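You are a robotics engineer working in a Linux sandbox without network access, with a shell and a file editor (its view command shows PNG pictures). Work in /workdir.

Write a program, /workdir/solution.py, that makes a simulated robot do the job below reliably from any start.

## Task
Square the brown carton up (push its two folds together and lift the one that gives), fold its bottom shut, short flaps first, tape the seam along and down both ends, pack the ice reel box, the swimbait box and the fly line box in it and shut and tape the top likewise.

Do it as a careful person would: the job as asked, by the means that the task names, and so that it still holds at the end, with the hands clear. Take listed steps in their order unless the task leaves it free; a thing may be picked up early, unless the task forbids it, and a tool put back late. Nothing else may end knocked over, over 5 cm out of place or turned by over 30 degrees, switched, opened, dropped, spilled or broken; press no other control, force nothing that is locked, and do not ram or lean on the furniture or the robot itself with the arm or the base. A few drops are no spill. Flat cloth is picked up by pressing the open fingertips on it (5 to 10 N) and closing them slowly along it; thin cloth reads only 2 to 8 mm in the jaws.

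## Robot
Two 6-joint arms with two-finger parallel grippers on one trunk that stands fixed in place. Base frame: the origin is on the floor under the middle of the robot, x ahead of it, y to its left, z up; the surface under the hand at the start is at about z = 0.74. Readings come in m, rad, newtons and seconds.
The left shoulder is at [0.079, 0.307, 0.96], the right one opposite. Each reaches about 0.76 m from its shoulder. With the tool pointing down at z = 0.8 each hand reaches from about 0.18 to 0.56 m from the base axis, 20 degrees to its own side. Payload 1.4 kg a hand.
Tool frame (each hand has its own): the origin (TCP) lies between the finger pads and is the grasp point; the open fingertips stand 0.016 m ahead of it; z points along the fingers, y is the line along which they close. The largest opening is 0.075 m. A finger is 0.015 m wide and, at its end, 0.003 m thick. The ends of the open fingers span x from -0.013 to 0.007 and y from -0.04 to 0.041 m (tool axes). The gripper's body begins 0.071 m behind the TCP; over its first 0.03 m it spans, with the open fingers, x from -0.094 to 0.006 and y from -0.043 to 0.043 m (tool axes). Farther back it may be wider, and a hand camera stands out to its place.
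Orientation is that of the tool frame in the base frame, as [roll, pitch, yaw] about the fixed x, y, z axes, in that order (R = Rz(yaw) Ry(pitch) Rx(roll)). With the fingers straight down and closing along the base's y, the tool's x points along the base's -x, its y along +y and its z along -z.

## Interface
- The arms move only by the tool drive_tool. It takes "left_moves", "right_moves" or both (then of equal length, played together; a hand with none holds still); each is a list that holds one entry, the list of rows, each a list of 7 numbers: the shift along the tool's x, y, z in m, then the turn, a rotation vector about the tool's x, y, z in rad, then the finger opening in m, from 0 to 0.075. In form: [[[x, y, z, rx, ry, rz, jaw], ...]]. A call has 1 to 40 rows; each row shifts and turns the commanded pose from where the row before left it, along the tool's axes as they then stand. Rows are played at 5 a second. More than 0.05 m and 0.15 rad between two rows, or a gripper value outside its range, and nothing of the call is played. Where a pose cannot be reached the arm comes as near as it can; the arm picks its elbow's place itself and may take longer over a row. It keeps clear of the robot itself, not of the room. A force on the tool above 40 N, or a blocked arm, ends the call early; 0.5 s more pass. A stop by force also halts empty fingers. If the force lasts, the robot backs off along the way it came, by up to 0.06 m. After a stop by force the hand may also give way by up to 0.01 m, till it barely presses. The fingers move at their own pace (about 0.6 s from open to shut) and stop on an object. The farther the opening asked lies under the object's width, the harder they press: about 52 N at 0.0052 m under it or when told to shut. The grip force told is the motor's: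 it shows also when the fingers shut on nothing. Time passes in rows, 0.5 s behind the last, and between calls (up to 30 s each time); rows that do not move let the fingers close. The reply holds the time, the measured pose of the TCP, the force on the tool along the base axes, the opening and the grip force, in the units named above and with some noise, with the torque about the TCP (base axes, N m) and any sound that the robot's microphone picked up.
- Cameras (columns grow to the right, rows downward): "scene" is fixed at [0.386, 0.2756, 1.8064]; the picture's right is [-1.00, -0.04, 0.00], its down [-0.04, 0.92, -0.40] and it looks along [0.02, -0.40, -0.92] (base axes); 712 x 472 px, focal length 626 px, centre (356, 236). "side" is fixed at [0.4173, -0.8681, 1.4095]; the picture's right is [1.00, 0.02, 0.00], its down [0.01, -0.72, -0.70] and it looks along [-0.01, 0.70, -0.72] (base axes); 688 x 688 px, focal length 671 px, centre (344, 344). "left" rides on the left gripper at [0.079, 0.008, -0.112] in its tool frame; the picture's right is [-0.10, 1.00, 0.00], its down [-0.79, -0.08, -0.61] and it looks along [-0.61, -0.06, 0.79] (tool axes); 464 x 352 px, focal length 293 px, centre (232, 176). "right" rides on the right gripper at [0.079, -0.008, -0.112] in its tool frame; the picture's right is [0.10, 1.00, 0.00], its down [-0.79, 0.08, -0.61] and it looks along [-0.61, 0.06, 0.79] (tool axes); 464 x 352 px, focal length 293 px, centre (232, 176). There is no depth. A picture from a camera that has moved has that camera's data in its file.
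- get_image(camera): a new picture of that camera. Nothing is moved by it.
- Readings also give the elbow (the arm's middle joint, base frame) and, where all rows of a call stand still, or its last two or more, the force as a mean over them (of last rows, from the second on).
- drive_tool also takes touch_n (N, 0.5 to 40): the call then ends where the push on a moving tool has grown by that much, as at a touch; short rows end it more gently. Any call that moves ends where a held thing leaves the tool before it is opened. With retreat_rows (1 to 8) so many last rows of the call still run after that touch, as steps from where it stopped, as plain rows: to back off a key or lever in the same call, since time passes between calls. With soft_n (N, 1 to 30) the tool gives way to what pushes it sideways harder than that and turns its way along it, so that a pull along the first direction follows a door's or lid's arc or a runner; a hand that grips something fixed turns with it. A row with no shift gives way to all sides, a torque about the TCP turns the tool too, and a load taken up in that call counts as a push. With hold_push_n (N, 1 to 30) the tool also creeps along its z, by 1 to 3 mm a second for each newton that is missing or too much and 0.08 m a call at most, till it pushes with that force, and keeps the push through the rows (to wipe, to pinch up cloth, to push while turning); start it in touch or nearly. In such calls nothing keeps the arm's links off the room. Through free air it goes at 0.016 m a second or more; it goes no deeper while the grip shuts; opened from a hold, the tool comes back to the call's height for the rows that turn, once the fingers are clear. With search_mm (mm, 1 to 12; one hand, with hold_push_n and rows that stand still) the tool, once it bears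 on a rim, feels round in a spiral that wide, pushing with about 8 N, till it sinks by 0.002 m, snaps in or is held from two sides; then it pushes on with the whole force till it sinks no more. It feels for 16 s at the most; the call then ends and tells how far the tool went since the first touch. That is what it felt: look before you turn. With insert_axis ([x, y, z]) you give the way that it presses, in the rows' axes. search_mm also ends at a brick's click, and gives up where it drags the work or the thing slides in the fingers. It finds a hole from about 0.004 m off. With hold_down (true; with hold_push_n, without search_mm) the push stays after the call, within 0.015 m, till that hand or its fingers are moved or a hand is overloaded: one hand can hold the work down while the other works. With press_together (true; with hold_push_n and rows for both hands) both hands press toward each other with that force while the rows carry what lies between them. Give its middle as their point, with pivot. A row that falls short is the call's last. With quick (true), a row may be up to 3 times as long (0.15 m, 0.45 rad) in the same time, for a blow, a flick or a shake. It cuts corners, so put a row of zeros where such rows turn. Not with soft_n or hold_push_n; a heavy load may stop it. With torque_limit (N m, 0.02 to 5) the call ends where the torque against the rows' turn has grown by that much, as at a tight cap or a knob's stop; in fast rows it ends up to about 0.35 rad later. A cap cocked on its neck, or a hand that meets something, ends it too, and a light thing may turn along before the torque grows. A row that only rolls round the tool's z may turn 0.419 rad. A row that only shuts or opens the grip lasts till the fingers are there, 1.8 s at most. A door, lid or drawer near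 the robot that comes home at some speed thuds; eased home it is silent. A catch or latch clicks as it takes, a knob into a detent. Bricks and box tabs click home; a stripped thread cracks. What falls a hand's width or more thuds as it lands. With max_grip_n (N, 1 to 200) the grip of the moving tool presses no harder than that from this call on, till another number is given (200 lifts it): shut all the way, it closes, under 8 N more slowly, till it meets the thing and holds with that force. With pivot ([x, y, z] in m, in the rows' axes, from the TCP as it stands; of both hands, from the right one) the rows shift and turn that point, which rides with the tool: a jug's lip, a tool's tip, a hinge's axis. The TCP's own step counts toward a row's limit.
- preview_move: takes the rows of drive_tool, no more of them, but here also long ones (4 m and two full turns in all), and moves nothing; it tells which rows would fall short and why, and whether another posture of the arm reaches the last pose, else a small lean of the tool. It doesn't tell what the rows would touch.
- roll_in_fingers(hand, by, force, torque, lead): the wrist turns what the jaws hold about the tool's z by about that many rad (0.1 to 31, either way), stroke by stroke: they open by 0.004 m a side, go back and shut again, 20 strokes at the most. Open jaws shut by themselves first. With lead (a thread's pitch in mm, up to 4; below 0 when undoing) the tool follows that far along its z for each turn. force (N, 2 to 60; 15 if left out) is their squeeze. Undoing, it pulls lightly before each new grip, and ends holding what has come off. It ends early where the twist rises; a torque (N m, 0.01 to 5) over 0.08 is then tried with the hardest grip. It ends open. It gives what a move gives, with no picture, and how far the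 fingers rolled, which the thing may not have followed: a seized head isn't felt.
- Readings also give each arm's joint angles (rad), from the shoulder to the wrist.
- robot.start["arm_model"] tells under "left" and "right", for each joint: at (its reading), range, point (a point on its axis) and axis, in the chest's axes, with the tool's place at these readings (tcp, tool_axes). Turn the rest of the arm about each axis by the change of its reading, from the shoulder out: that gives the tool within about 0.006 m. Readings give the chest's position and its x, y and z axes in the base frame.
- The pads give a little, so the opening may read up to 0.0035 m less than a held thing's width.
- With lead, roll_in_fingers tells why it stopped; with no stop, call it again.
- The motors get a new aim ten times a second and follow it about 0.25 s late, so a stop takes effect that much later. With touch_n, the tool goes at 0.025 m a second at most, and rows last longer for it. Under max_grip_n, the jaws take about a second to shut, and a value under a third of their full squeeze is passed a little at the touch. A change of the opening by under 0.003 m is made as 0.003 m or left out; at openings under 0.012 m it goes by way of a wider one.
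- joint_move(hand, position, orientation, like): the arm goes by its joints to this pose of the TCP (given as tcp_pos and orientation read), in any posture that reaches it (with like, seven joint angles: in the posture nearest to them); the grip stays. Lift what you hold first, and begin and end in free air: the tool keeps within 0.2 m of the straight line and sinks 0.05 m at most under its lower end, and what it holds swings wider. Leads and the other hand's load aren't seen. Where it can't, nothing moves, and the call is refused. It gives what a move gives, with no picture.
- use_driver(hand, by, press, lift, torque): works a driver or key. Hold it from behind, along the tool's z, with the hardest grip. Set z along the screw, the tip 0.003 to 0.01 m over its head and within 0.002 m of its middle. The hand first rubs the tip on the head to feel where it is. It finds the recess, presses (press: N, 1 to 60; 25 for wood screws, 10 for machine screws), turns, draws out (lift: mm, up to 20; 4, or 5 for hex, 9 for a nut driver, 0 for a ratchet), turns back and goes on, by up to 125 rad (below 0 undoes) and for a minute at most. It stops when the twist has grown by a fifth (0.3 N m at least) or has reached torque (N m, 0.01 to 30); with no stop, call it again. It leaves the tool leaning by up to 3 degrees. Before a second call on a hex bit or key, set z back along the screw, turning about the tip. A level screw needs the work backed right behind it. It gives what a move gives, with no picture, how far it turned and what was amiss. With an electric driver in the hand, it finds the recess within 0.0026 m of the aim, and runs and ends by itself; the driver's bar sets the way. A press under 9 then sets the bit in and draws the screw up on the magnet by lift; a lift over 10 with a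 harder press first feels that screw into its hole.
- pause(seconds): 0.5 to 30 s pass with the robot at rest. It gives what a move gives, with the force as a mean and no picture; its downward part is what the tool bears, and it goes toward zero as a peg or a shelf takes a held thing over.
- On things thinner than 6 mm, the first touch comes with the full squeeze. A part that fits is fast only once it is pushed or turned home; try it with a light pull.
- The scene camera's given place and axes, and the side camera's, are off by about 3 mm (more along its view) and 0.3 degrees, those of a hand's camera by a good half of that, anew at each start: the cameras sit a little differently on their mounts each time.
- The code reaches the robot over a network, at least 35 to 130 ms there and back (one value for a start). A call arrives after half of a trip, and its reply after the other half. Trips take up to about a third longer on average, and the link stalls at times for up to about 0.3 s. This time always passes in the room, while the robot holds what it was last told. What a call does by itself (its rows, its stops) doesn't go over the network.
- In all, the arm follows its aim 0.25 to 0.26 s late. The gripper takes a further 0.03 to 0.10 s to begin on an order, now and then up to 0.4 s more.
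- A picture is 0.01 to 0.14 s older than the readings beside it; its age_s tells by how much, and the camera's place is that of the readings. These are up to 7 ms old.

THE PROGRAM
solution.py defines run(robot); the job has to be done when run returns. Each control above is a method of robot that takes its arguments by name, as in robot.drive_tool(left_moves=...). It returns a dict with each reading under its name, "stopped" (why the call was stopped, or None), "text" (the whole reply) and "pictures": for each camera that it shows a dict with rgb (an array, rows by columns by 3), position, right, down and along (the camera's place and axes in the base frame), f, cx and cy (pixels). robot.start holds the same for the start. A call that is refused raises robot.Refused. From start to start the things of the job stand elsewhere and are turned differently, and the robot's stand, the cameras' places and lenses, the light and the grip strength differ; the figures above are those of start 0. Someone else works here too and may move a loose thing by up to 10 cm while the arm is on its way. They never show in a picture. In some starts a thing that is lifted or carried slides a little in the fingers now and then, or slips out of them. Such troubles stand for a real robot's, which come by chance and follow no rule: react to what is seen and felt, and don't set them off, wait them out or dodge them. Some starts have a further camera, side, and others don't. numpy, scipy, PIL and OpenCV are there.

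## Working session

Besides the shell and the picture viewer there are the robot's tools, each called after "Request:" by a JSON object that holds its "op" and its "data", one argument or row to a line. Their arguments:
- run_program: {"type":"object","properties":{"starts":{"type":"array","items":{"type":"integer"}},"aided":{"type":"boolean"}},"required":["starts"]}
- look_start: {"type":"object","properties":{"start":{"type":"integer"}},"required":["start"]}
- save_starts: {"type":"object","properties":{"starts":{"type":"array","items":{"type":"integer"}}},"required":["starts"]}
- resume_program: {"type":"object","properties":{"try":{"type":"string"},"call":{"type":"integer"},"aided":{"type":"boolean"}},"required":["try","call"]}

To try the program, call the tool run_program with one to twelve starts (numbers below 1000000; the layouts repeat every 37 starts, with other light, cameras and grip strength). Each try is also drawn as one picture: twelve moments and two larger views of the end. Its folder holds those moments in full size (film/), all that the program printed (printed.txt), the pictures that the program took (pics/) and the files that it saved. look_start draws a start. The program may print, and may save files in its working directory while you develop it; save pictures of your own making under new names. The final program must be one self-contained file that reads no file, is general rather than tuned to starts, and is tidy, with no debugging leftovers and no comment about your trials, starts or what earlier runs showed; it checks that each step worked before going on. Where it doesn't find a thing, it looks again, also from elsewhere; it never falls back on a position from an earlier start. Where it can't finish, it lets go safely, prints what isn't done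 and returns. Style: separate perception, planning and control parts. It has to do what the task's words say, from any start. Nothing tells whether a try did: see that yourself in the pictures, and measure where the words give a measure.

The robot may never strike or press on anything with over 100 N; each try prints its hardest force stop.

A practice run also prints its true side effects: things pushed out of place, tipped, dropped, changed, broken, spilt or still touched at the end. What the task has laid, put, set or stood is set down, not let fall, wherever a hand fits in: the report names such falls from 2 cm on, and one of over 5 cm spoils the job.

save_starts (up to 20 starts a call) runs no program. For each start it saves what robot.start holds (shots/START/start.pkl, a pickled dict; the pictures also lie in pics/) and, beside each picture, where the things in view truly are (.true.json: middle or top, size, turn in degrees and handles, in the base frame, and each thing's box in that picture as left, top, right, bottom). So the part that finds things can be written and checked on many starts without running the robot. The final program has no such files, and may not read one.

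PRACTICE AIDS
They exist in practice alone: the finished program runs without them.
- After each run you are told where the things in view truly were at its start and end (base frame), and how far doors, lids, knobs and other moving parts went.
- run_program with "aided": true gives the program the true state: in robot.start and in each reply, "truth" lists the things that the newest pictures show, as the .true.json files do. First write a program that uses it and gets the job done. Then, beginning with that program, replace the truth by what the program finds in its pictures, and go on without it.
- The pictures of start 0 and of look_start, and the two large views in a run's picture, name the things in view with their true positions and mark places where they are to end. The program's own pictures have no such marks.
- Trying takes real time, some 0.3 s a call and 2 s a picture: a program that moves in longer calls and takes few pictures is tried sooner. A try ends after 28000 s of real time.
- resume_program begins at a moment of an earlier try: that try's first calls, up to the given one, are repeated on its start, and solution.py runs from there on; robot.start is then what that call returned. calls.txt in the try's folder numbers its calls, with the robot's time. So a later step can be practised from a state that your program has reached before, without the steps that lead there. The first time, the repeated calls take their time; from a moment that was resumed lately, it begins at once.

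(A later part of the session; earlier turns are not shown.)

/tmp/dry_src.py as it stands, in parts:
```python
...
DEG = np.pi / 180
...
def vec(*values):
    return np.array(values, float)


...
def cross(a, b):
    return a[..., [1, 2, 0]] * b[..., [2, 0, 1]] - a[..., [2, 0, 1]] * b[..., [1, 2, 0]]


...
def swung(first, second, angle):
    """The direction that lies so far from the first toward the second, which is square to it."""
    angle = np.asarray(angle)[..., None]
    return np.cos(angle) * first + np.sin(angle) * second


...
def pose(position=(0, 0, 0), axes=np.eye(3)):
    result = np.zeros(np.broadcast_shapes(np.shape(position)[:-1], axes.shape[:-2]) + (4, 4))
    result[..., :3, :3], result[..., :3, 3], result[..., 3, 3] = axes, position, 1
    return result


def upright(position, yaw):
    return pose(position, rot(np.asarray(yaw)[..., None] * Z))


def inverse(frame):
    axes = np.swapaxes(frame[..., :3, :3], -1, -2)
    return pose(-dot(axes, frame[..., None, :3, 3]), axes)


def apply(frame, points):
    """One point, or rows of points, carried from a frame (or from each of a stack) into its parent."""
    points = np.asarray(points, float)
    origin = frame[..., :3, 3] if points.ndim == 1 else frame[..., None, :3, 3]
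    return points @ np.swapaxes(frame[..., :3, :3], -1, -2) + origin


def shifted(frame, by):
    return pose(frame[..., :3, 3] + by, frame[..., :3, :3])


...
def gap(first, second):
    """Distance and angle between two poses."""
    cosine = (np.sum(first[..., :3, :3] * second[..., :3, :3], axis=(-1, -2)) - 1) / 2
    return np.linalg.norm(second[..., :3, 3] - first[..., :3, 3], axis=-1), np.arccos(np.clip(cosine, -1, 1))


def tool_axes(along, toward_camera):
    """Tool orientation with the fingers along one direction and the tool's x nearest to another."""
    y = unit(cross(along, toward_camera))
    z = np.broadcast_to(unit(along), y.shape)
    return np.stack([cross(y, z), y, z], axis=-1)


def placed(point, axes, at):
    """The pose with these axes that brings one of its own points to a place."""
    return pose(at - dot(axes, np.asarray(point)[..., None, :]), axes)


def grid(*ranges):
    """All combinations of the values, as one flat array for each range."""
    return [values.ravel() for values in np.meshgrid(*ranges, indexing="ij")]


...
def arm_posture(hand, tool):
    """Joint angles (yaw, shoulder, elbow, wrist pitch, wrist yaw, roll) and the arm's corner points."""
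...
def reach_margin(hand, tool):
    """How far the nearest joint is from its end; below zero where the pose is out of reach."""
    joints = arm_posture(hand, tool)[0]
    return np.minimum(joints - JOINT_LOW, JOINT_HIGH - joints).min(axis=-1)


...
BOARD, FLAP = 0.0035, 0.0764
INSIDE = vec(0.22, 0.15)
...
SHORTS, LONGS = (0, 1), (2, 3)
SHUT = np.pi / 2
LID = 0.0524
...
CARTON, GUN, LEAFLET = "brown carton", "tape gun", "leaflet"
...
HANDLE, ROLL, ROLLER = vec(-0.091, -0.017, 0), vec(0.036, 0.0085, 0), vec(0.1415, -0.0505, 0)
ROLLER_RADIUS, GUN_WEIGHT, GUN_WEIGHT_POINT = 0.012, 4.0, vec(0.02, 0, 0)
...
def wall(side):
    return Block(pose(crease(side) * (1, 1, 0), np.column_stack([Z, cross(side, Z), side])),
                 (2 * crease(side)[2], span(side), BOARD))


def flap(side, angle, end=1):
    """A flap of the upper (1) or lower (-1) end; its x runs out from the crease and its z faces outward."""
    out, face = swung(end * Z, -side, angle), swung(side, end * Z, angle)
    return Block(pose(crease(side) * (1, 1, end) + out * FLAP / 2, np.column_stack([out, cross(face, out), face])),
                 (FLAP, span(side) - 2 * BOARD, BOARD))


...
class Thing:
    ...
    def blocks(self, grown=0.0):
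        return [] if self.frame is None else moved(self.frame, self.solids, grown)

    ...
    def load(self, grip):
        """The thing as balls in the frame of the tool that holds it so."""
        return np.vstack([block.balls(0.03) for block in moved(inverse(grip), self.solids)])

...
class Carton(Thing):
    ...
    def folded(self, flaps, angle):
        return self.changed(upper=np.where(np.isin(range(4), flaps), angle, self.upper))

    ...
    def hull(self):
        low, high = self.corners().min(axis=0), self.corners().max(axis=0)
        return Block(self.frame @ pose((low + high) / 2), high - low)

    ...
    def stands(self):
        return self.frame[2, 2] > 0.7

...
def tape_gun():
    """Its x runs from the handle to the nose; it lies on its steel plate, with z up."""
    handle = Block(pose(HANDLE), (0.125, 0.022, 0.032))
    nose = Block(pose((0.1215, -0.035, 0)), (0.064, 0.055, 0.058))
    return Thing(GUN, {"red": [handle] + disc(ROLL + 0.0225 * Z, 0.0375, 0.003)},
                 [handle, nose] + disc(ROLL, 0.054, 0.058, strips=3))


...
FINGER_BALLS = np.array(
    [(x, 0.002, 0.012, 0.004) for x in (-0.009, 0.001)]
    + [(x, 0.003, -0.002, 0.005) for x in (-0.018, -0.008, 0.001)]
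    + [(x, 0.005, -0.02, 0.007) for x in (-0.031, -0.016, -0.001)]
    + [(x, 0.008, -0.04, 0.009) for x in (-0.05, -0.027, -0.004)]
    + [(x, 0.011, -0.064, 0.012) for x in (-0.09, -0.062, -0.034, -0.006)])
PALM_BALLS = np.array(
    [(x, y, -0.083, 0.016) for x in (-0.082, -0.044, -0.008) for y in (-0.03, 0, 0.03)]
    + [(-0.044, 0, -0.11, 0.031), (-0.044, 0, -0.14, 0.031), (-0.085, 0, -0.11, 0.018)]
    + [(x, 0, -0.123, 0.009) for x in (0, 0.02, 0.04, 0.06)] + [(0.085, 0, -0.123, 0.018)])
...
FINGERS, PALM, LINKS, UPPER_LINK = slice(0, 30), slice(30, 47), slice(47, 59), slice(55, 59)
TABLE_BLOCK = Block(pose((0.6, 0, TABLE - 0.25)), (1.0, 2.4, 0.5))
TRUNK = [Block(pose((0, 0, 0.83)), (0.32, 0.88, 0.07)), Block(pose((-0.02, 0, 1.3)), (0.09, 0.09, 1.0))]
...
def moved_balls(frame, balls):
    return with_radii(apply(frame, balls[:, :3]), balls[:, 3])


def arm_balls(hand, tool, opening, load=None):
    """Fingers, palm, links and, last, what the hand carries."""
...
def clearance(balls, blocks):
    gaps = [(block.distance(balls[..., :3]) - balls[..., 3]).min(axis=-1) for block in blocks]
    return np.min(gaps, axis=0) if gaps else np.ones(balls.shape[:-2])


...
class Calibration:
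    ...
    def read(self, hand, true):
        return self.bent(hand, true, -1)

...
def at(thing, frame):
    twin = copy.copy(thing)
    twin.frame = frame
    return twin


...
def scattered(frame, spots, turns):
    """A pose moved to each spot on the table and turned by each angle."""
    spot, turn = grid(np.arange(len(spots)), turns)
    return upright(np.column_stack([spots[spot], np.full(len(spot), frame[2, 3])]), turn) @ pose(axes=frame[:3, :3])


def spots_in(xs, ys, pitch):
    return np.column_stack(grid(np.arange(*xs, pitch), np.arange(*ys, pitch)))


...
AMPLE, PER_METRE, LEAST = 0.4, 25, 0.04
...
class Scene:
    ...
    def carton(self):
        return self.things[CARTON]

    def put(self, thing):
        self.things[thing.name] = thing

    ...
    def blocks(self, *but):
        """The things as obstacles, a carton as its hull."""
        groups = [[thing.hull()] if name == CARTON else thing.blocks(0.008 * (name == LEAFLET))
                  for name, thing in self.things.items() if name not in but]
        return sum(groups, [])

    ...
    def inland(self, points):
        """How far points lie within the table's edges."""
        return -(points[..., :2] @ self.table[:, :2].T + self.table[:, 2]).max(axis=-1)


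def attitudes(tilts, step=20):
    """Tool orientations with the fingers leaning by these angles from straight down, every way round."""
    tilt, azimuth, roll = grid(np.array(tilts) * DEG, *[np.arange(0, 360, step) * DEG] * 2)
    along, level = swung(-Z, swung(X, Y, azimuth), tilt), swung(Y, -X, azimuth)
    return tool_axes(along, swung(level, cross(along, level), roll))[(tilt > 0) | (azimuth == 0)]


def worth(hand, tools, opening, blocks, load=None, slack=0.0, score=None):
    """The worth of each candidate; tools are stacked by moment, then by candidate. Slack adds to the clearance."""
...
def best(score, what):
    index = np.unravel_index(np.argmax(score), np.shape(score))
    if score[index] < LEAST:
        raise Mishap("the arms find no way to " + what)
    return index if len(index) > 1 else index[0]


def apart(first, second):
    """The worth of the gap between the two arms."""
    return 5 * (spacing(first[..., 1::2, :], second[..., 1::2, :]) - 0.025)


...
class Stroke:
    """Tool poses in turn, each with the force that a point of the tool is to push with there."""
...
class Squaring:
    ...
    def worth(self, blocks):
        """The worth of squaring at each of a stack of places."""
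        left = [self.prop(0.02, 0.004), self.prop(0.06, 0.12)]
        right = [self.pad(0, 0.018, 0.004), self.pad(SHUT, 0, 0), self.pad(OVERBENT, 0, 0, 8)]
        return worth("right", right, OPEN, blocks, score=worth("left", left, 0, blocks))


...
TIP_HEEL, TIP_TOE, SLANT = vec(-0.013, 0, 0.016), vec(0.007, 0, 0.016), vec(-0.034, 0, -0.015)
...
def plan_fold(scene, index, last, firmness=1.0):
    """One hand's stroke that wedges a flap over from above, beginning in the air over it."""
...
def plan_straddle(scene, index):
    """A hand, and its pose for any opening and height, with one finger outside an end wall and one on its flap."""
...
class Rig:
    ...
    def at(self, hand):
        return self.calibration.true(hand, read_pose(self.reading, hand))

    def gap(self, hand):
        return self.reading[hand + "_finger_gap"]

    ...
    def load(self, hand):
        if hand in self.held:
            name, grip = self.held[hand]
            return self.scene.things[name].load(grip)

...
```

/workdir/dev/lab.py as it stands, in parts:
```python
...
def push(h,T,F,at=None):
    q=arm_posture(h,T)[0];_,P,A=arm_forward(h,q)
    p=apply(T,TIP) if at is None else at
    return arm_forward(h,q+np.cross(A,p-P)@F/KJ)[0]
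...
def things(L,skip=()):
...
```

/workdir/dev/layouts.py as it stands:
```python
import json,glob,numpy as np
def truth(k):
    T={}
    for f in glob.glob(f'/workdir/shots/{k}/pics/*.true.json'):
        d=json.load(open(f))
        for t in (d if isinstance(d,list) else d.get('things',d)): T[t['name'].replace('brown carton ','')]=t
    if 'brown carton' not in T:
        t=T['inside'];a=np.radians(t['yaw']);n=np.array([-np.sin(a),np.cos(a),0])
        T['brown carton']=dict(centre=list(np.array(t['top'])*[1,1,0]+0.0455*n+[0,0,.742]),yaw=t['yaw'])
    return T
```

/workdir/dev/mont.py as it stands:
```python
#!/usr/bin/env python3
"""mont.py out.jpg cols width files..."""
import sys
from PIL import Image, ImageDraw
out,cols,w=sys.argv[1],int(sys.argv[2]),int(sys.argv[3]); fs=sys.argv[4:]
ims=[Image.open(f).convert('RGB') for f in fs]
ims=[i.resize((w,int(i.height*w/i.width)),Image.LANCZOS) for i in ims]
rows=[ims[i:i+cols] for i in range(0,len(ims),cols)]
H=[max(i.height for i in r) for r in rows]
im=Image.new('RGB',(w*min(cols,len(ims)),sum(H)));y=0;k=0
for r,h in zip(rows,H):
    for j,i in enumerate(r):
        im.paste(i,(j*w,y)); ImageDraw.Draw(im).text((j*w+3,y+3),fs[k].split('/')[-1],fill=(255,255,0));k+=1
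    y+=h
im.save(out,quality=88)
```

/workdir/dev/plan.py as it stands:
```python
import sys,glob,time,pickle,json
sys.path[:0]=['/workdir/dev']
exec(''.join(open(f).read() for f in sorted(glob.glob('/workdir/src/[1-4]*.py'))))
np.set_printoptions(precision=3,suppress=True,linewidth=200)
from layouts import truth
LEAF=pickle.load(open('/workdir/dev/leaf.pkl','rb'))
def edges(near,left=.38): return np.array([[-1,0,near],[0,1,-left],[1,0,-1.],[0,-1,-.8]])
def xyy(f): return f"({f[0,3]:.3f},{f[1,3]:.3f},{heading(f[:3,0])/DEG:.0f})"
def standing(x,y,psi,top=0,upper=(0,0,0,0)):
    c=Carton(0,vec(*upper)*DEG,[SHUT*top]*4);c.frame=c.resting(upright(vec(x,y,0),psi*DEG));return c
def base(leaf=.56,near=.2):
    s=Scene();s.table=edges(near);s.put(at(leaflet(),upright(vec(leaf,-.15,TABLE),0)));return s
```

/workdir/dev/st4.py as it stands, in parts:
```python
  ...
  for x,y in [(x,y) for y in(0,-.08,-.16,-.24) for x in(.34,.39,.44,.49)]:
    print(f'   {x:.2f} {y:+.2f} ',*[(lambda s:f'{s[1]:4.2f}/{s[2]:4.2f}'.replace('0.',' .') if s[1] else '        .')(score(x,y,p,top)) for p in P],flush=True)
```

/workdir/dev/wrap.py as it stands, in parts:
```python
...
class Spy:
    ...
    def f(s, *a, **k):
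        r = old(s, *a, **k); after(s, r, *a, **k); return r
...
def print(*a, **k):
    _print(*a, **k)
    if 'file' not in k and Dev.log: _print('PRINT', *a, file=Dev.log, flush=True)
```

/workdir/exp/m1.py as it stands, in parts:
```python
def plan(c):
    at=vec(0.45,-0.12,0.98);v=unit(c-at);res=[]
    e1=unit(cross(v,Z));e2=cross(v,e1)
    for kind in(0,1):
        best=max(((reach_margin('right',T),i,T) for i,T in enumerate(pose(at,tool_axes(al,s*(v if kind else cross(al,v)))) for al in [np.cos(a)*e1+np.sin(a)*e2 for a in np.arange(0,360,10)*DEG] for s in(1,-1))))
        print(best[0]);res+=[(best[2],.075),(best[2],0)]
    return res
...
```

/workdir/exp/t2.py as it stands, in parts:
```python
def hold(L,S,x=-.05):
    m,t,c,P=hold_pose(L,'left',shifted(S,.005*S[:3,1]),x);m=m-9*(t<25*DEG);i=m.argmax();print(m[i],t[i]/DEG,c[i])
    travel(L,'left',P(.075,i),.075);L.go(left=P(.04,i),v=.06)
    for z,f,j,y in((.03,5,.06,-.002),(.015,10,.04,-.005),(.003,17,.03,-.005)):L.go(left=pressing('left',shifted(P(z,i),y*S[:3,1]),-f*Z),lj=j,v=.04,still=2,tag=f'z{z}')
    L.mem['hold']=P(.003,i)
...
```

```bash
cd /workdir; python3 dev/mont.py v/a.jpg 3 464 runs/034_start5/pics/272_right.png runs/038_start5/pics/286_right.png runs/043_start5/pics/367_left.png runs/038_start5/pics/284_side.png runs/038_start5/pics/285_scene.png runs/043_start5/pics/354_side.png
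```

```text
(no output)
```

View /workdir/v/a.jpg

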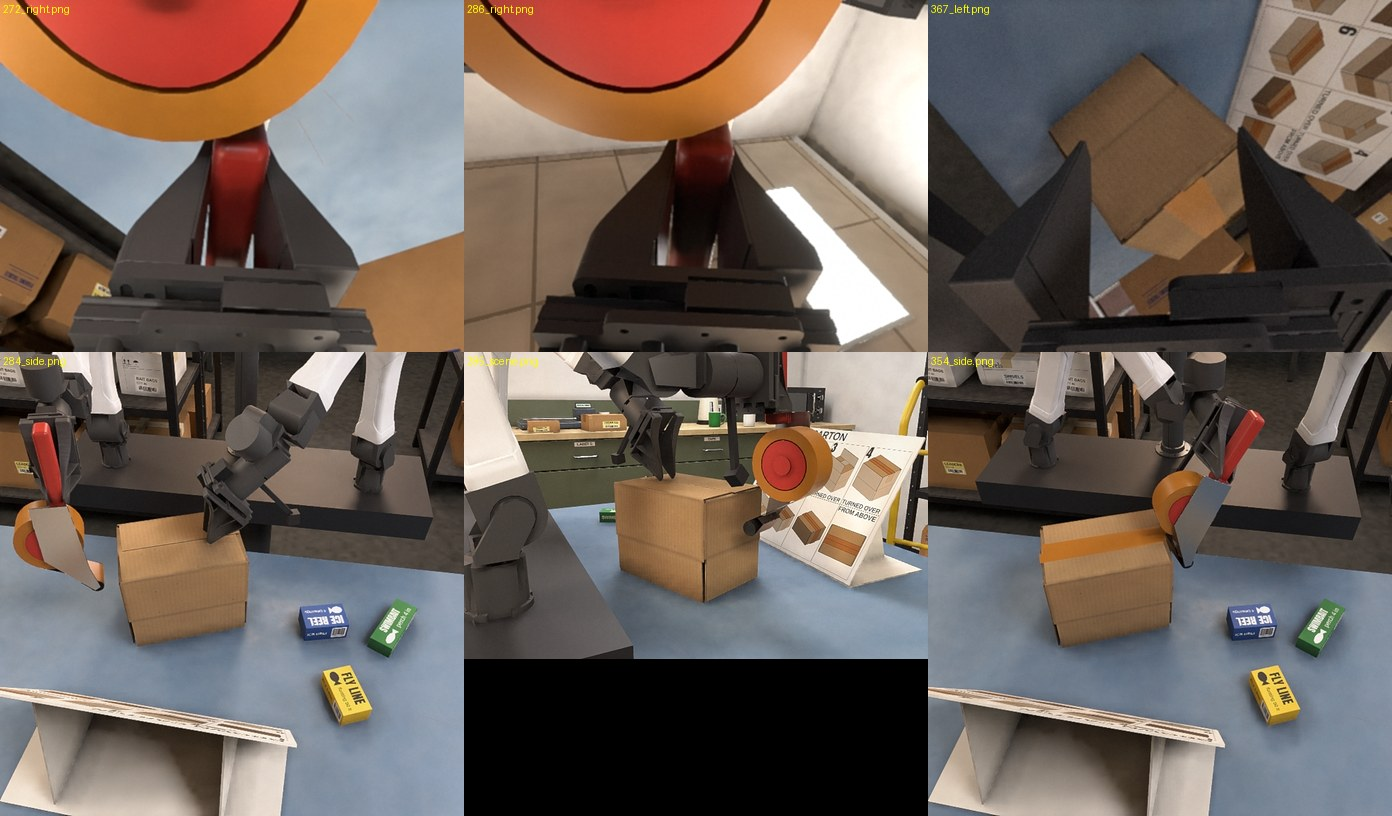

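```bash
cd /workdir
cat > src/47_plan_gun.py <<'E'
# ----------------------------------------------------------------------------------------------
# Planning: taking the tape gun up and laying it down. It is the right hand's tool
# ----------------------------------------------------------------------------------------------

GUN_OPENING, GUN_HOVER = 0.055, 0.06


def gun_grip(camera, along, rake):
    """Tool poses in the gun's frame that take the handle from the hub's side; camera is 1 where that is at the nose."""
    camera, along = np.asarray(camera)[..., None], np.asarray(along)[..., None]
    return pose(along * X + HANDLE[1] * Y - 0.008 * Z, tool_axes(swung(-Z, X, rake), camera * swung(X, Z, rake)))


def gun_grips():
    """All grips on the handle that keep off the roll, and how much speaks against each."""
    camera, along, rake = grid(vec(-1, 1), vec(-0.115, -0.09, -0.075, -0.045), np.arange(-40, 41, 10) * DEG)
    grips = gun_grip(camera, along, rake)
    hand = np.vstack([FINGER_BALLS + (0, GUN_OPENING / 2, 0, 0), PALM_BALLS])
    keep = clearance(moved_balls(grips, hand), tape_gun().solids[1:]) > 0.002
    return grips[keep], (np.abs(along + 0.045) + 0.05 * np.abs(rake))[keep]


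def gun_worth(scene, frames, grips):
    """The worth of taking or leaving the gun at these poses with these grips."""
    tools = (frames @ grips).reshape(-1, 4, 4)
    score = worth("right", [tools, shifted(tools, GUN_HOVER * Z)], GUN_OPENING, scene.blocks(GUN))
    return np.where(clearance(arm_balls("right", tools, GUN_OPENING), [TABLE_BLOCK]) > -0.001, score, 0)


def gun_spots(scene, frames, room):
    """Those poses at which the gun lies on the table and clear of other things."""
    balls = moved_balls(frames, scene.things[GUN].load(pose()))
    free = clearance(balls, scene.blocks(GUN) + TRUNK) > room
    return frames[free & (scene.inland(apply(frames, [ROLL, ROLLER, HANDLE])).min(axis=1) > 0.01)]


def gun_stands(scene, home, grip):
    """Poses beside the work from which the gun can be taken with this grip, the best first."""
    spots = spots_in((0.27, 0.56), (-0.62, -0.39), 0.025)
    frames = gun_spots(scene, scattered(home, spots, np.arange(0, 101, 12) * DEG), 0.03)
    distance, angle = gap(frames, home)
    score = gun_worth(scene, frames, grip)
    rating = np.minimum(score, 0.22) - 0.3 * distance - 0.03 * angle - np.maximum(frames[:, 1, 3] + 0.46, 0)
    order = np.argsort(-rating)
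    return frames[order[score[order] > 2 * LEAST][:60]]


def plan_gun_shift(scene, goals):
    """A grip with which the gun can be taken where it is and laid down at one of the goals; and that goal."""
    grips, costs = gun_grips()
    score = np.minimum(gun_worth(scene, scene.things[GUN].frame, grips),
                       gun_worth(scene, goals[:, None], grips).reshape(len(goals), len(grips)))
    rating = 1 + np.minimum(score, 0.2) - costs - 0.001 * np.arange(len(goals))[:, None]
    goal, grip = best(np.append(np.where(score > LEAST, rating, 0), np.zeros((1, len(grips))), axis=0), "move the " + GUN)
    return grips[grip], goals[goal]


E
cat > src/48_plan_tape.py <<'E'
# ----------------------------------------------------------------------------------------------
# Planning: taping. The roller goes up the end wall at +x, along the seam and down the other end wall.
# It presses only on the faces and rounds the corners freely; the left hand holds the carton meanwhile
# ----------------------------------------------------------------------------------------------

ON_END, ON_TOP = INSIDE[0] / 2 + BOARD + ROLLER_RADIUS, LID + ROLLER_RADIUS
END_PUSH, TOP_PUSH, HOLD_PUSH = 6.5, 10, 17
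TAPE_END = -0.005


def roller_legs(first, last):
    """The roller's x and z, the gun's slope in degrees and the push along x and z; first and last are slopes."""
    return {
        "start": [(ON_END + 0.03, TAPE_END, first, 0, 0), (ON_END, TAPE_END, first, 0, 0),
                  (ON_END, TAPE_END, first, -END_PUSH, 0), (ON_END, 0.038, first, -END_PUSH, 0),
                  (ON_END, 0.038, first, 0, 0), (0.135, 0.06, first, 0, 0), (0.13, 0.073, -88, 0, 1),
                  (0.104, 0.074, -82, -1, 0), (0.102, ON_TOP, -82, -1, 0), (0.102, ON_TOP, -82, 0, -TOP_PUSH),
                  (0.04, ON_TOP, -78, -1, -TOP_PUSH)],
        "seam": [(-0.03, ON_TOP, -65, -1, -TOP_PUSH), (-0.102, ON_TOP, -50, -1, -TOP_PUSH),
                 (-0.102, ON_TOP, -50, -1, 0), (-0.108, 0.07, -48, -1, 0), (-0.134, 0.068, last, -1, 0),
                 (-0.137, 0.04, last, 0, -1)],
        "end": [(-ON_END, 0.04, last, 0, -1), (-ON_END, 0.04, last, END_PUSH, -1),
                (-ON_END, TAPE_END, last, END_PUSH, -1)],
        "cut": [(-ON_END, TAPE_END, -48, END_PUSH, 0), (-ON_END - 0.005, TAPE_END - 0.002, -60, END_PUSH, 0),
                (-ON_END - 0.005, TAPE_END - 0.002, -60, 0, 0)],
        "away": [(-ON_END - 0.03, TAPE_END + 0.01, -60, 0, 0), (-ON_END - 0.03, 0.11, -60, 0, 0)],
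    }


def roller_stroke(carton, grip, leg):
    x, z, slope, *push = np.array(leg, float).T
    ahead, up = swung(X, Z, slope * DEG), swung(Z, -X, slope * DEG)
    guns = placed(ROLLER, np.stack([ahead, up, cross(ahead, up)], axis=-1), np.column_stack([x, 0 * x, z]))
    forces = np.column_stack([push[0], 0 * x, push[1]]) @ carton.frame[:3, :3].T
    return Stroke("right", carton.frame @ guns @ grip, forces, apply(inverse(grip), ROLLER))


class Hold:
    """Candidate poses in which a point of the left hand's fingers lies on a spot of the shut carton's top."""

    def __init__(self, scene, axes, points, spots, opening, costs):
        self.points, self.tools = points, scene.carton.frame @ placed(points, axes, spots + LID * Z)
        score = worth("left", [self.tools, shifted(self.tools, 0.04 * Z)], opening, scene.blocks(CARTON, GUN))
        balls = arm_balls("left", self.tools, opening)
        body = clearance(balls[:, PALM.start:], [scene.carton.folded(range(4), SHUT).hull()])
        self.score = np.minimum(score, PER_METRE * (body - 0.004)) - costs
        self.good = np.argsort(-self.score)[:np.clip(np.sum(self.score > 0), 1, 250)]
        self.balls = balls[self.good]

    def beside(self, other_arm):
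        """The worth, pose and touching point of the best candidate, given all that the other arm sweeps."""
        score = np.minimum(self.score[self.good], apart(self.balls, other_arm))
        score += 0.05 * self.score[self.good]
        return score.max(), self.tools[self.good[score.argmax()]], self.points[self.good[score.argmax()]]


def seam_hold(scene):
    """The open fingers stand astride the seam, so that each closes one long flap."""
    tilt, camera, along = grid(np.arange(0, 71, 5) * DEG, vec(-1, 1), vec(-0.075, -0.06, -0.045))
    axes = tool_axes(swung(-Z, X, tilt), camera[:, None] * swung(X, Z, tilt))
    return Hold(scene, axes, np.where(axes[:, 2:, 0] > 0, TIP_HEEL, TIP_TOE), along[:, None] * X, 0.05, 0)


def top_hold(scene):
    """The shut fingers press on the top, so that the carton does not slide away from the roller."""
    axes = attitudes(range(10, 71, 15), 30)
    pick, x, y = grid(np.arange(len(axes)), vec(-0.03, 0, 0.03, 0.06), vec(0, 0.035, 0.055))
    return Hold(scene, axes[pick], np.where(axes[pick, 2:, 0] > 0, TIP_HEEL, TIP_TOE), np.column_stack([x, y, 0 * x]),
                0, 0.4 * y + 0.3 * np.abs(x))


class Taping:
    """The grip on the gun, its slopes at both ends and the left hand's two holds, for the carton as it stands."""

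    def __init__(self, scene, grips=None):
        self.carton, self.load = scene.carton, scene.things[GUN].load
        self.blocks = scene.blocks(CARTON, GUN) + [TABLE_BLOCK]
        grips = gun_grip(np.ones(4), np.full(4, -0.045), vec(0, 10, 20, 30) * DEG) if grips is None else grips
        holds, plans = (seam_hold(scene), top_hold(scene)), []
        for grip in grips:
            start = max((self.rated(grip, first, 0, ["start"], holds[0]) for first in (-86, -92, -100)),
                        key=lambda plan: plan[0])
            end = max((self.rated(grip, 0, last, ["end", "cut"], holds[1]) for last in (-40, -35, -30)),
                      key=lambda plan: plan[0] + 0.003 * plan[2])
            rest = self.rated(grip, 0, end[2], ["seam", "away"])[0]
            plans.append((min(start[0], end[0], rest) + 0.05 * (start[0] + end[0]), grip, start, end))
        self.worth, self.grip, start, end = plans[best(vec(*[plan[0] for plan in plans]), "tape the seam")]
        self.legs, self.holds = roller_legs(start[1], end[2]), (start[3], end[3])

    def rated(self, grip, first, last, names, hold=None):
        legs = roller_legs(first, last)
        tools = roller_stroke(self.carton, grip, sum((legs[name] for name in names), [])).tools
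        score = worth("right", tools[:, None], 0.022, self.blocks, self.load(grip))[0]
        if hold is None or score < LEAST:
            return score, first, last, None
        swept = arm_balls("right", tools[[0, len(tools) // 2, -1]], 0.022, self.load(grip)[::2])
        held, *touch = hold.beside(swept[:, PALM.start:].reshape(-1, 4))
        return min(score, held), first, last, touch

    def stroke(self, name):
        return roller_stroke(self.carton, self.grip, self.legs[name])

    def pressed(self, index, heights, pushes):
        """A stroke of the left hand through some heights over one of its holds."""
        tool, point = self.holds[index]
        return Stroke("left", shifted(tool, vec(*heights)[:, None] * Z), -vec(*pushes)[:, None] * Z, point)


E
cat > dev/st6.py <<'E'
exec(open('/workdir/dev/plan.py').read())
top=int(sys.argv[1]);P=range(-75,-24,10)
def cell(x,y,p):
    s=base(.62);s.put(at(tape_gun(),upright(vec(.45,-.6,.769),1.)));s.put(standing(x,y,p,top))
    try: t=Taping(s);return f'{t.worth:.2f}/{np.arcsin(t.grip[0,2])/DEG:2.0f}/{t.legs["start"][0][2]:4}/{t.legs["end"][0][2]}'
    except Mishap: return ' '*15
print(' '*11,*[f'{p:15}' for p in P])
t0=time.time()
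for y in(-.06,-.12,-.18,-.24):
    for x in(.36,.39,.42,.45): print(f'{x:.2f} {y:+.2f} ',*[cell(x,y,p) for p in P],flush=True)
print((time.time()-t0)/16/len(P))
E
python3 dev/st6.py 0 > /tmp/a0 & python3 dev/st6.py 1 > /tmp/a1; wait; cat /tmp/a0 /tmp/a1
```

```text
                        -75             -65             -55             -45             -35             -25
0.36 -0.06                                                                                                 
0.39 -0.06                                                                                  0.14/ 0/ -86/-40
0.42 -0.06                                                  0.13/30/ -86/-40 0.18/10/ -86/-40 0.20/10/ -86/-40
0.45 -0.06                                                  0.09/ 0/ -86/-30 0.21/ 0/ -86/-30 0.24/ 0/ -86/-30
0.36 -0.12                                                                                                 
0.39 -0.12                                  0.06/ 0/ -92/-30 0.16/ 0/ -86/-40 0.21/ 0/ -86/-40 0.10/10/ -86/-40
0.42 -0.12                                  0.05/ 0/ -86/-30 0.20/ 0/ -86/-30 0.26/10/ -86/-40 0.28/20/ -86/-40
0.45 -0.12                                                  0.20/20/ -86/-30 0.27/10/ -86/-30 0.28/20/ -86/-40
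0.36 -0.18                                  0.04/ 0/ -86/-40 0.12/ 0/ -86/-40                 0.12/10/ -86/-40
0.39 -0.18                                  0.16/30/ -86/-35 0.16/ 0/ -86/-35 0.21/10/ -86/-40 0.21/20/ -86/-40
0.42 -0.18                                  0.13/20/ -86/-30 0.21/ 0/ -86/-30 0.21/10/ -86/-40 0.23/20/ -86/-40
0.45 -0.18                                  0.05/20/ -86/-30 0.21/20/ -86/-30 0.26/20/ -86/-30 0.10/10/ -86/-40
0.36 -0.24                  0.06/30/ -86/-30 0.14/ 0/ -86/-35 0.22/10/ -86/-40                                
0.39 -0.24                  0.05/20/ -86/-40 0.20/30/ -86/-40 0.23/20/ -86/-40 0.10/10/ -86/-40                
0.42 -0.24                  0.05/20/ -86/-40 0.16/30/ -86/-30 0.26/30/ -86/-35 0.23/20/ -86/-40                
0.45 -0.24                                  0.16/20/ -86/-35 0.22/20/ -86/-30 0.23/20/ -86/-40 0.09/10/ -86/-40
0.27590323487917584
                        -75             -65             -55             -45             -35             -25
0.36 -0.06  0.05/ 0/ -86/-40 0.08/ 0/-100/-40                                                                
0.39 -0.06  0.10/ 0/-100/-40 0.12/ 0/ -92/-40 0.14/ 0/ -86/-35                                                
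0.42 -0.06  0.15/ 0/ -86/-40 0.14/ 0/ -86/-35 0.13/ 0/ -92/-30 0.18/20/ -86/-40 0.18/10/ -86/-40 0.20/10/ -86/-40
0.45 -0.06  0.17/ 0/ -86/-30 0.14/ 0/ -86/-30 0.13/ 0/ -92/-30 0.15/10/ -86/-30 0.15/20/ -86/-35                
0.36 -0.12  0.12/ 0/-100/-30 0.08/ 0/-100/-40                                                                
0.39 -0.12  0.13/ 0/-100/-30 0.12/ 0/ -92/-30 0.13/10/ -86/-40 0.05/10/ -86/-40                 0.06/20/ -86/-40
0.42 -0.12  0.12/ 0/ -92/-30 0.08/ 0/ -86/-30 0.12/20/ -86/-30 0.21/30/ -86/-40 0.23/10/ -86/-40 0.11/20/ -86/-35
0.45 -0.12  0.10/ 0/ -86/-30 0.05/ 0/ -86/-30 0.13/10/ -86/-30 0.20/20/ -86/-30 0.15/30/ -86/-35                
0.36 -0.18  0.06/ 0/-100/-30 0.07/20/ -92/-30                                                                
0.39 -0.18                  0.10/20/ -92/-30 0.19/20/ -86/-40 0.08/10/ -86/-40 0.10/20/ -86/-40 0.08/30/ -86/-40
0.42 -0.18                                  0.17/30/ -86/-30 0.21/20/ -86/-35 0.13/20/ -86/-35 0.13/30/ -86/-40
0.45 -0.18                                  0.16/20/ -86/-30 0.21/30/ -86/-30 0.15/30/ -86/-35                
0.36 -0.24                  0.16/30/ -86/-30                                                                
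0.39 -0.24                  0.09/30/ -86/-30 0.20/20/ -86/-35 0.18/20/ -86/-40                                
0.42 -0.24                                  0.20/30/ -86/-30 0.26/30/ -86/-35 0.13/30/ -86/-30                
0.45 -0.24                  0.05/ 0/-100/-40 0.16/30/ -86/-30 0.22/30/ -86/-30 0.13/30/ -86/-40                
0.2770894666512807
```

```bash
cd /workdir; cat > dev/st7.py <<'E'
exec(open('/workdir/dev/plan.py').read())
top=int(sys.argv[1]);P=(-55,-47,-40)
def t(f):
    try: return f()
    except Mishap: return ('-',0)
def cell(x,y,p):
    s=base(.62);s.put(at(tape_gun(),upright(vec(.45,-.6,.769),1.)));o=[]
    def put(*u): s.put(standing(x,y,p,top,u));return s
    fold=lambda i,a:(lambda k:(k.hand[0],k.worth))(plan_fold(s,i,a*DEG))
    strad=lambda i:(lambda k:(k[0][0],k[2]))(plan_straddle(s,i))
    put(0,0,0,0);o+=[t(lambda:fold(0,100)),t(lambda:fold(1,100))];put(58,58,0,0);o+=[t(lambda:strad(0)),t(lambda:strad(1))]
    put(88,88,0,0);o+=[t(lambda:fold(2,90))];put(88,88,52,0);o+=[t(lambda:fold(3,90))]
    put(88,88,0,0);o+=[t(lambda:fold(3,90))];put(88,88,0,52);o+=[t(lambda:fold(2,90))]
    return ' '.join(f'{h}{100*w:2.0f}' for h,w in o)+' |'
t0=time.time()
for y in(-.12,-.17,-.22):
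    for x in(.38,.41,.43,.45): print(f'{x:.2f} {y:+.2f} ',*[cell(x,y,p) for p in P],flush=True)
print((time.time()-t0)/12/len(P))
E
python3 dev/st7.py 0 > /tmp/a0 & python3 dev/st7.py 1 > /tmp/a1; wait; cat /tmp/a0 /tmp/a1
```

```text
0.38 -0.12  r39 r39 r11 r13 l39 l38 l39 l38 | r39 r39 r11 r15 l39 l38 l39 l38 | r39 r38 r11 r15 l39 l38 l39 l38 |
0.41 -0.12  r39 r39 r11 r11 l39 l38 l39 l38 | r39 r39 r11 r12 l39 l38 l39 l38 | r38 r37 r 9 r13 l39 l38 l39 l37 |
0.43 -0.12  r39 r39 r11 r11 l39 l35 l39 l34 | r39 r39 r 9 r11 l39 l35 l39 l35 | r38 r38 r 5 r11 l39 l34 l39 l35 |
0.45 -0.12  r39 r39 r 9 r11 l37 l29 l38 l27 | r39 r37 r 5 r11 r37 l29 l36 l29 | r38 r38 r 5 r11 l38 l28 l37 l29 |
0.38 -0.17  r39 r39 r11 r15 r37 l31 l37 l31 | r39 r38 r11 r15 l39 l30 l39 l31 | r38 r38 r11 r15 l39 l27 l39 l30 |
0.41 -0.17  r39 r39 r11 r14 r37 l27 l36 l27 | r38 r37 r11 r15 r37 l27 l36 l25 | r38 r38 r 9 r15 r37 l27 l36 r28 |
0.43 -0.17  r39 r39 r11 r12 r37 l23 l36 r25 | r38 r38 r 9 r14 r37 l24 l36 r26 | r38 r38 r 5 r14 r37 l26 l36 r29 |
0.45 -0.17  r39 r39 r 9 r11 r37 l19 l33 r25 | r38 r39 r 5 r11 r37 r19 l35 r27 | r38 r38 r 5 r12 r37 r23 l36 r29 |
0.38 -0.22  r38 r38 r11 r15 r37 l19 l35 r25 | r39 r38 r11 r15 r37 r22 l36 r27 | r39 r36 r11 r15 r37 r24 l36 r31 |
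0.41 -0.22  r38 r37 r11 r15 r37 l19 l31 r25 | r39 r38 r11 r15 r37 r23 l31 r28 | r39 r36 r 6 r15 r37 r24 r31 r32 |
0.43 -0.22  r38 r37 r11 r15 r37 l18 l31 r25 | r38 r38 r 6 r15 r37 r23 l31 r28 | r39 r36 r 5 r15 r37 r24 r33 r33 |
0.45 -0.22  r38 r38 r 7 r13 r37 r17 l24 r26 | r38 r38 r 5 r14 r37 r23 l30 r29 | r39 r35 r 5 r13 r37 r24 r33 r33 |
1.4910289645195007
0.38 -0.12  r39 r39 r21 r22 l39 l39 l39 l39 | r39 r39 r21 r23 l39 l39 l39 l39 | r39 r39 r21 r23 l39 l39 l39 l39 |
0.41 -0.12  r39 r39 r21 r21 l39 l39 l39 l39 | r39 r39 r20 r22 l39 l39 l39 l39 | r39 r39 r18 r22 l39 l39 l39 l39 |
0.43 -0.12  r39 r39 r19 r21 l39 l39 l39 l39 | r39 r39 r18 r21 l39 l39 l39 l39 | r39 r39 r15 r21 l39 l39 l39 l38 |
0.45 -0.12  r39 r39 r17 r21 l39 l38 l39 l38 | r39 r39 r15 r21 l39 l38 l39 l38 | r39 r39 r14 r21 l39 l38 l39 l38 |
0.38 -0.17  r39 r39 r22 r23 l39 l38 l39 l38 | r39 r39 r21 r23 l39 l38 l39 l38 | r39 r39 r21 r23 l39 l38 l39 l38 |
0.41 -0.17  r39 r39 r21 r23 l39 l38 l39 l38 | r39 r39 r21 r23 l39 l38 l39 l38 | r39 r39 r19 r23 l39 l36 l39 l38 |
0.43 -0.17  r39 r39 r20 r22 l39 l34 l38 l33 | r39 r39 r18 r23 l39 l33 l39 l34 | r39 r39 r17 r23 l39 l31 l39 l33 |
0.45 -0.17  r39 r39 r18 r21 r37 l27 l36 l27 | r39 r39 r15 r21 r37 l27 l36 l27 | r39 r39 r15 r22 r37 r27 r36 r29 |
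0.38 -0.22  r39 r39 r22 r23 r37 l27 l36 l27 | r39 r39 r21 r23 r37 r27 l36 r28 | r39 r39 r21 r23 r37 r31 l36 r31 |
0.41 -0.22  r39 r39 r21 r23 r37 r24 l36 r25 | r39 r39 r21 r23 r37 r28 l36 r28 | r39 r39 r19 r23 r37 r31 r37 r32 |
0.43 -0.22  r39 r39 r20 r23 r37 r24 l33 r25 | r39 r39 r19 r23 r37 r28 r36 r28 | r39 r39 r17 r23 r37 r32 r39 r33 |
0.45 -0.22  r39 r39 r18 r22 r37 r24 l33 r26 | r39 r39 r15 r23 r37 r27 r36 r29 | r39 r39 r15 r23 r37 r32 r39 r33 |
2.139444569746653
```

```bash
cd /workdir; cat > /tmp/t.py <<'E'
exec(open('/workdir/dev/plan.py').read())
for x,y,p in((.43,-.18,-47),(.41,-.2,-47),(.45,-.17,-40),(.38,-.22,-50)):
  for i in (0,1):
    s=base(.62);s.put(standing(x,y,p,0,(58,58,0,0)));h,f,w=plan_straddle(s,i)
    T=np.array([f(.06,z) for z in(.09,.05,.03,-.037)]);b=arm_balls(h,T,.06);c=s.carton
    beside=[block for k in LONGS for block in c.blocks()[3*k:3*k+2]]
    print(x,y,p,i,h,round(w,2),reach_margin(h,T),clearance(b,beside),(inverse(c.frame)@T[0])[:3,[0,2,3]].T.ravel().round(2),arm_posture(h,T[2])[0])
E
python3 /tmp/t.py
```

```text
0.43 -0.18 -47 0 right 0.08 [0.113 0.296 0.378 0.633] [0.038 0.027 0.023 0.006] [ 0.   -0.97 -0.26  0.    0.26 -0.97  0.09 -0.04  0.15] [ 0.064  0.472  1.309  1.157  0.165 -0.67 ]
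0.43 -0.18 -47 1 right 0.14 [0.171 0.335 0.414 0.673] [0.038 0.031 0.029 0.007] [ 0.   -0.99 -0.16 -0.    0.16 -0.99 -0.09 -0.04  0.15] [ 0.541  0.224  1.642  1.121  0.033 -0.207]
0.41 -0.2 -47 0 right 0.11 [0.153 0.326 0.407 0.661] [0.038 0.027 0.023 0.006] [ 0.   -0.97 -0.26  0.    0.26 -0.97  0.09 -0.04  0.15] [ 0.016  0.387  1.43   1.128  0.174 -0.718]
0.41 -0.2 -47 1 right 0.15 [0.192 0.353 0.432 0.696] [0.038 0.031 0.029 0.007] [ 0.   -0.99 -0.16 -0.    0.16 -0.99 -0.09 -0.04  0.15] [ 0.519  0.121  1.765  1.103  0.036 -0.229]
0.45 -0.17 -40 0 right 0.05 [0.112 0.312 0.398 0.655] [0.046 0.033 0.027 0.003] [ 0.   -0.93 -0.36 -0.    0.36 -0.93  0.09 -0.03  0.15] [ 0.078  0.567  1.175  1.137  0.259 -0.76 ]
0.45 -0.17 -40 1 right 0.12 [0.151 0.316 0.395 0.652] [0.038 0.031 0.029 0.007] [-0.   -0.99 -0.16  0.    0.16 -0.99 -0.09 -0.04  0.15] [ 0.521  0.272  1.582  1.14   0.054 -0.347]
0.38 -0.22 -50 0 right 0.11 [0.146 0.314 0.393 0.649] [0.048 0.039 0.036 0.005] [ 0.   -0.98 -0.21 -0.    0.21 -0.98  0.09 -0.03  0.15] [-0.008  0.318  1.522  1.142  0.135 -0.696]
0.38 -0.22 -50 1 right 0.15 [0.203 0.362 0.441 0.712] [0.038 0.031 0.029 0.007] [ 0.   -0.99 -0.16  0.    0.16 -0.99 -0.09 -0.04  0.15] [ 0.517  0.002  1.892  1.094  0.028 -0.179]
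```

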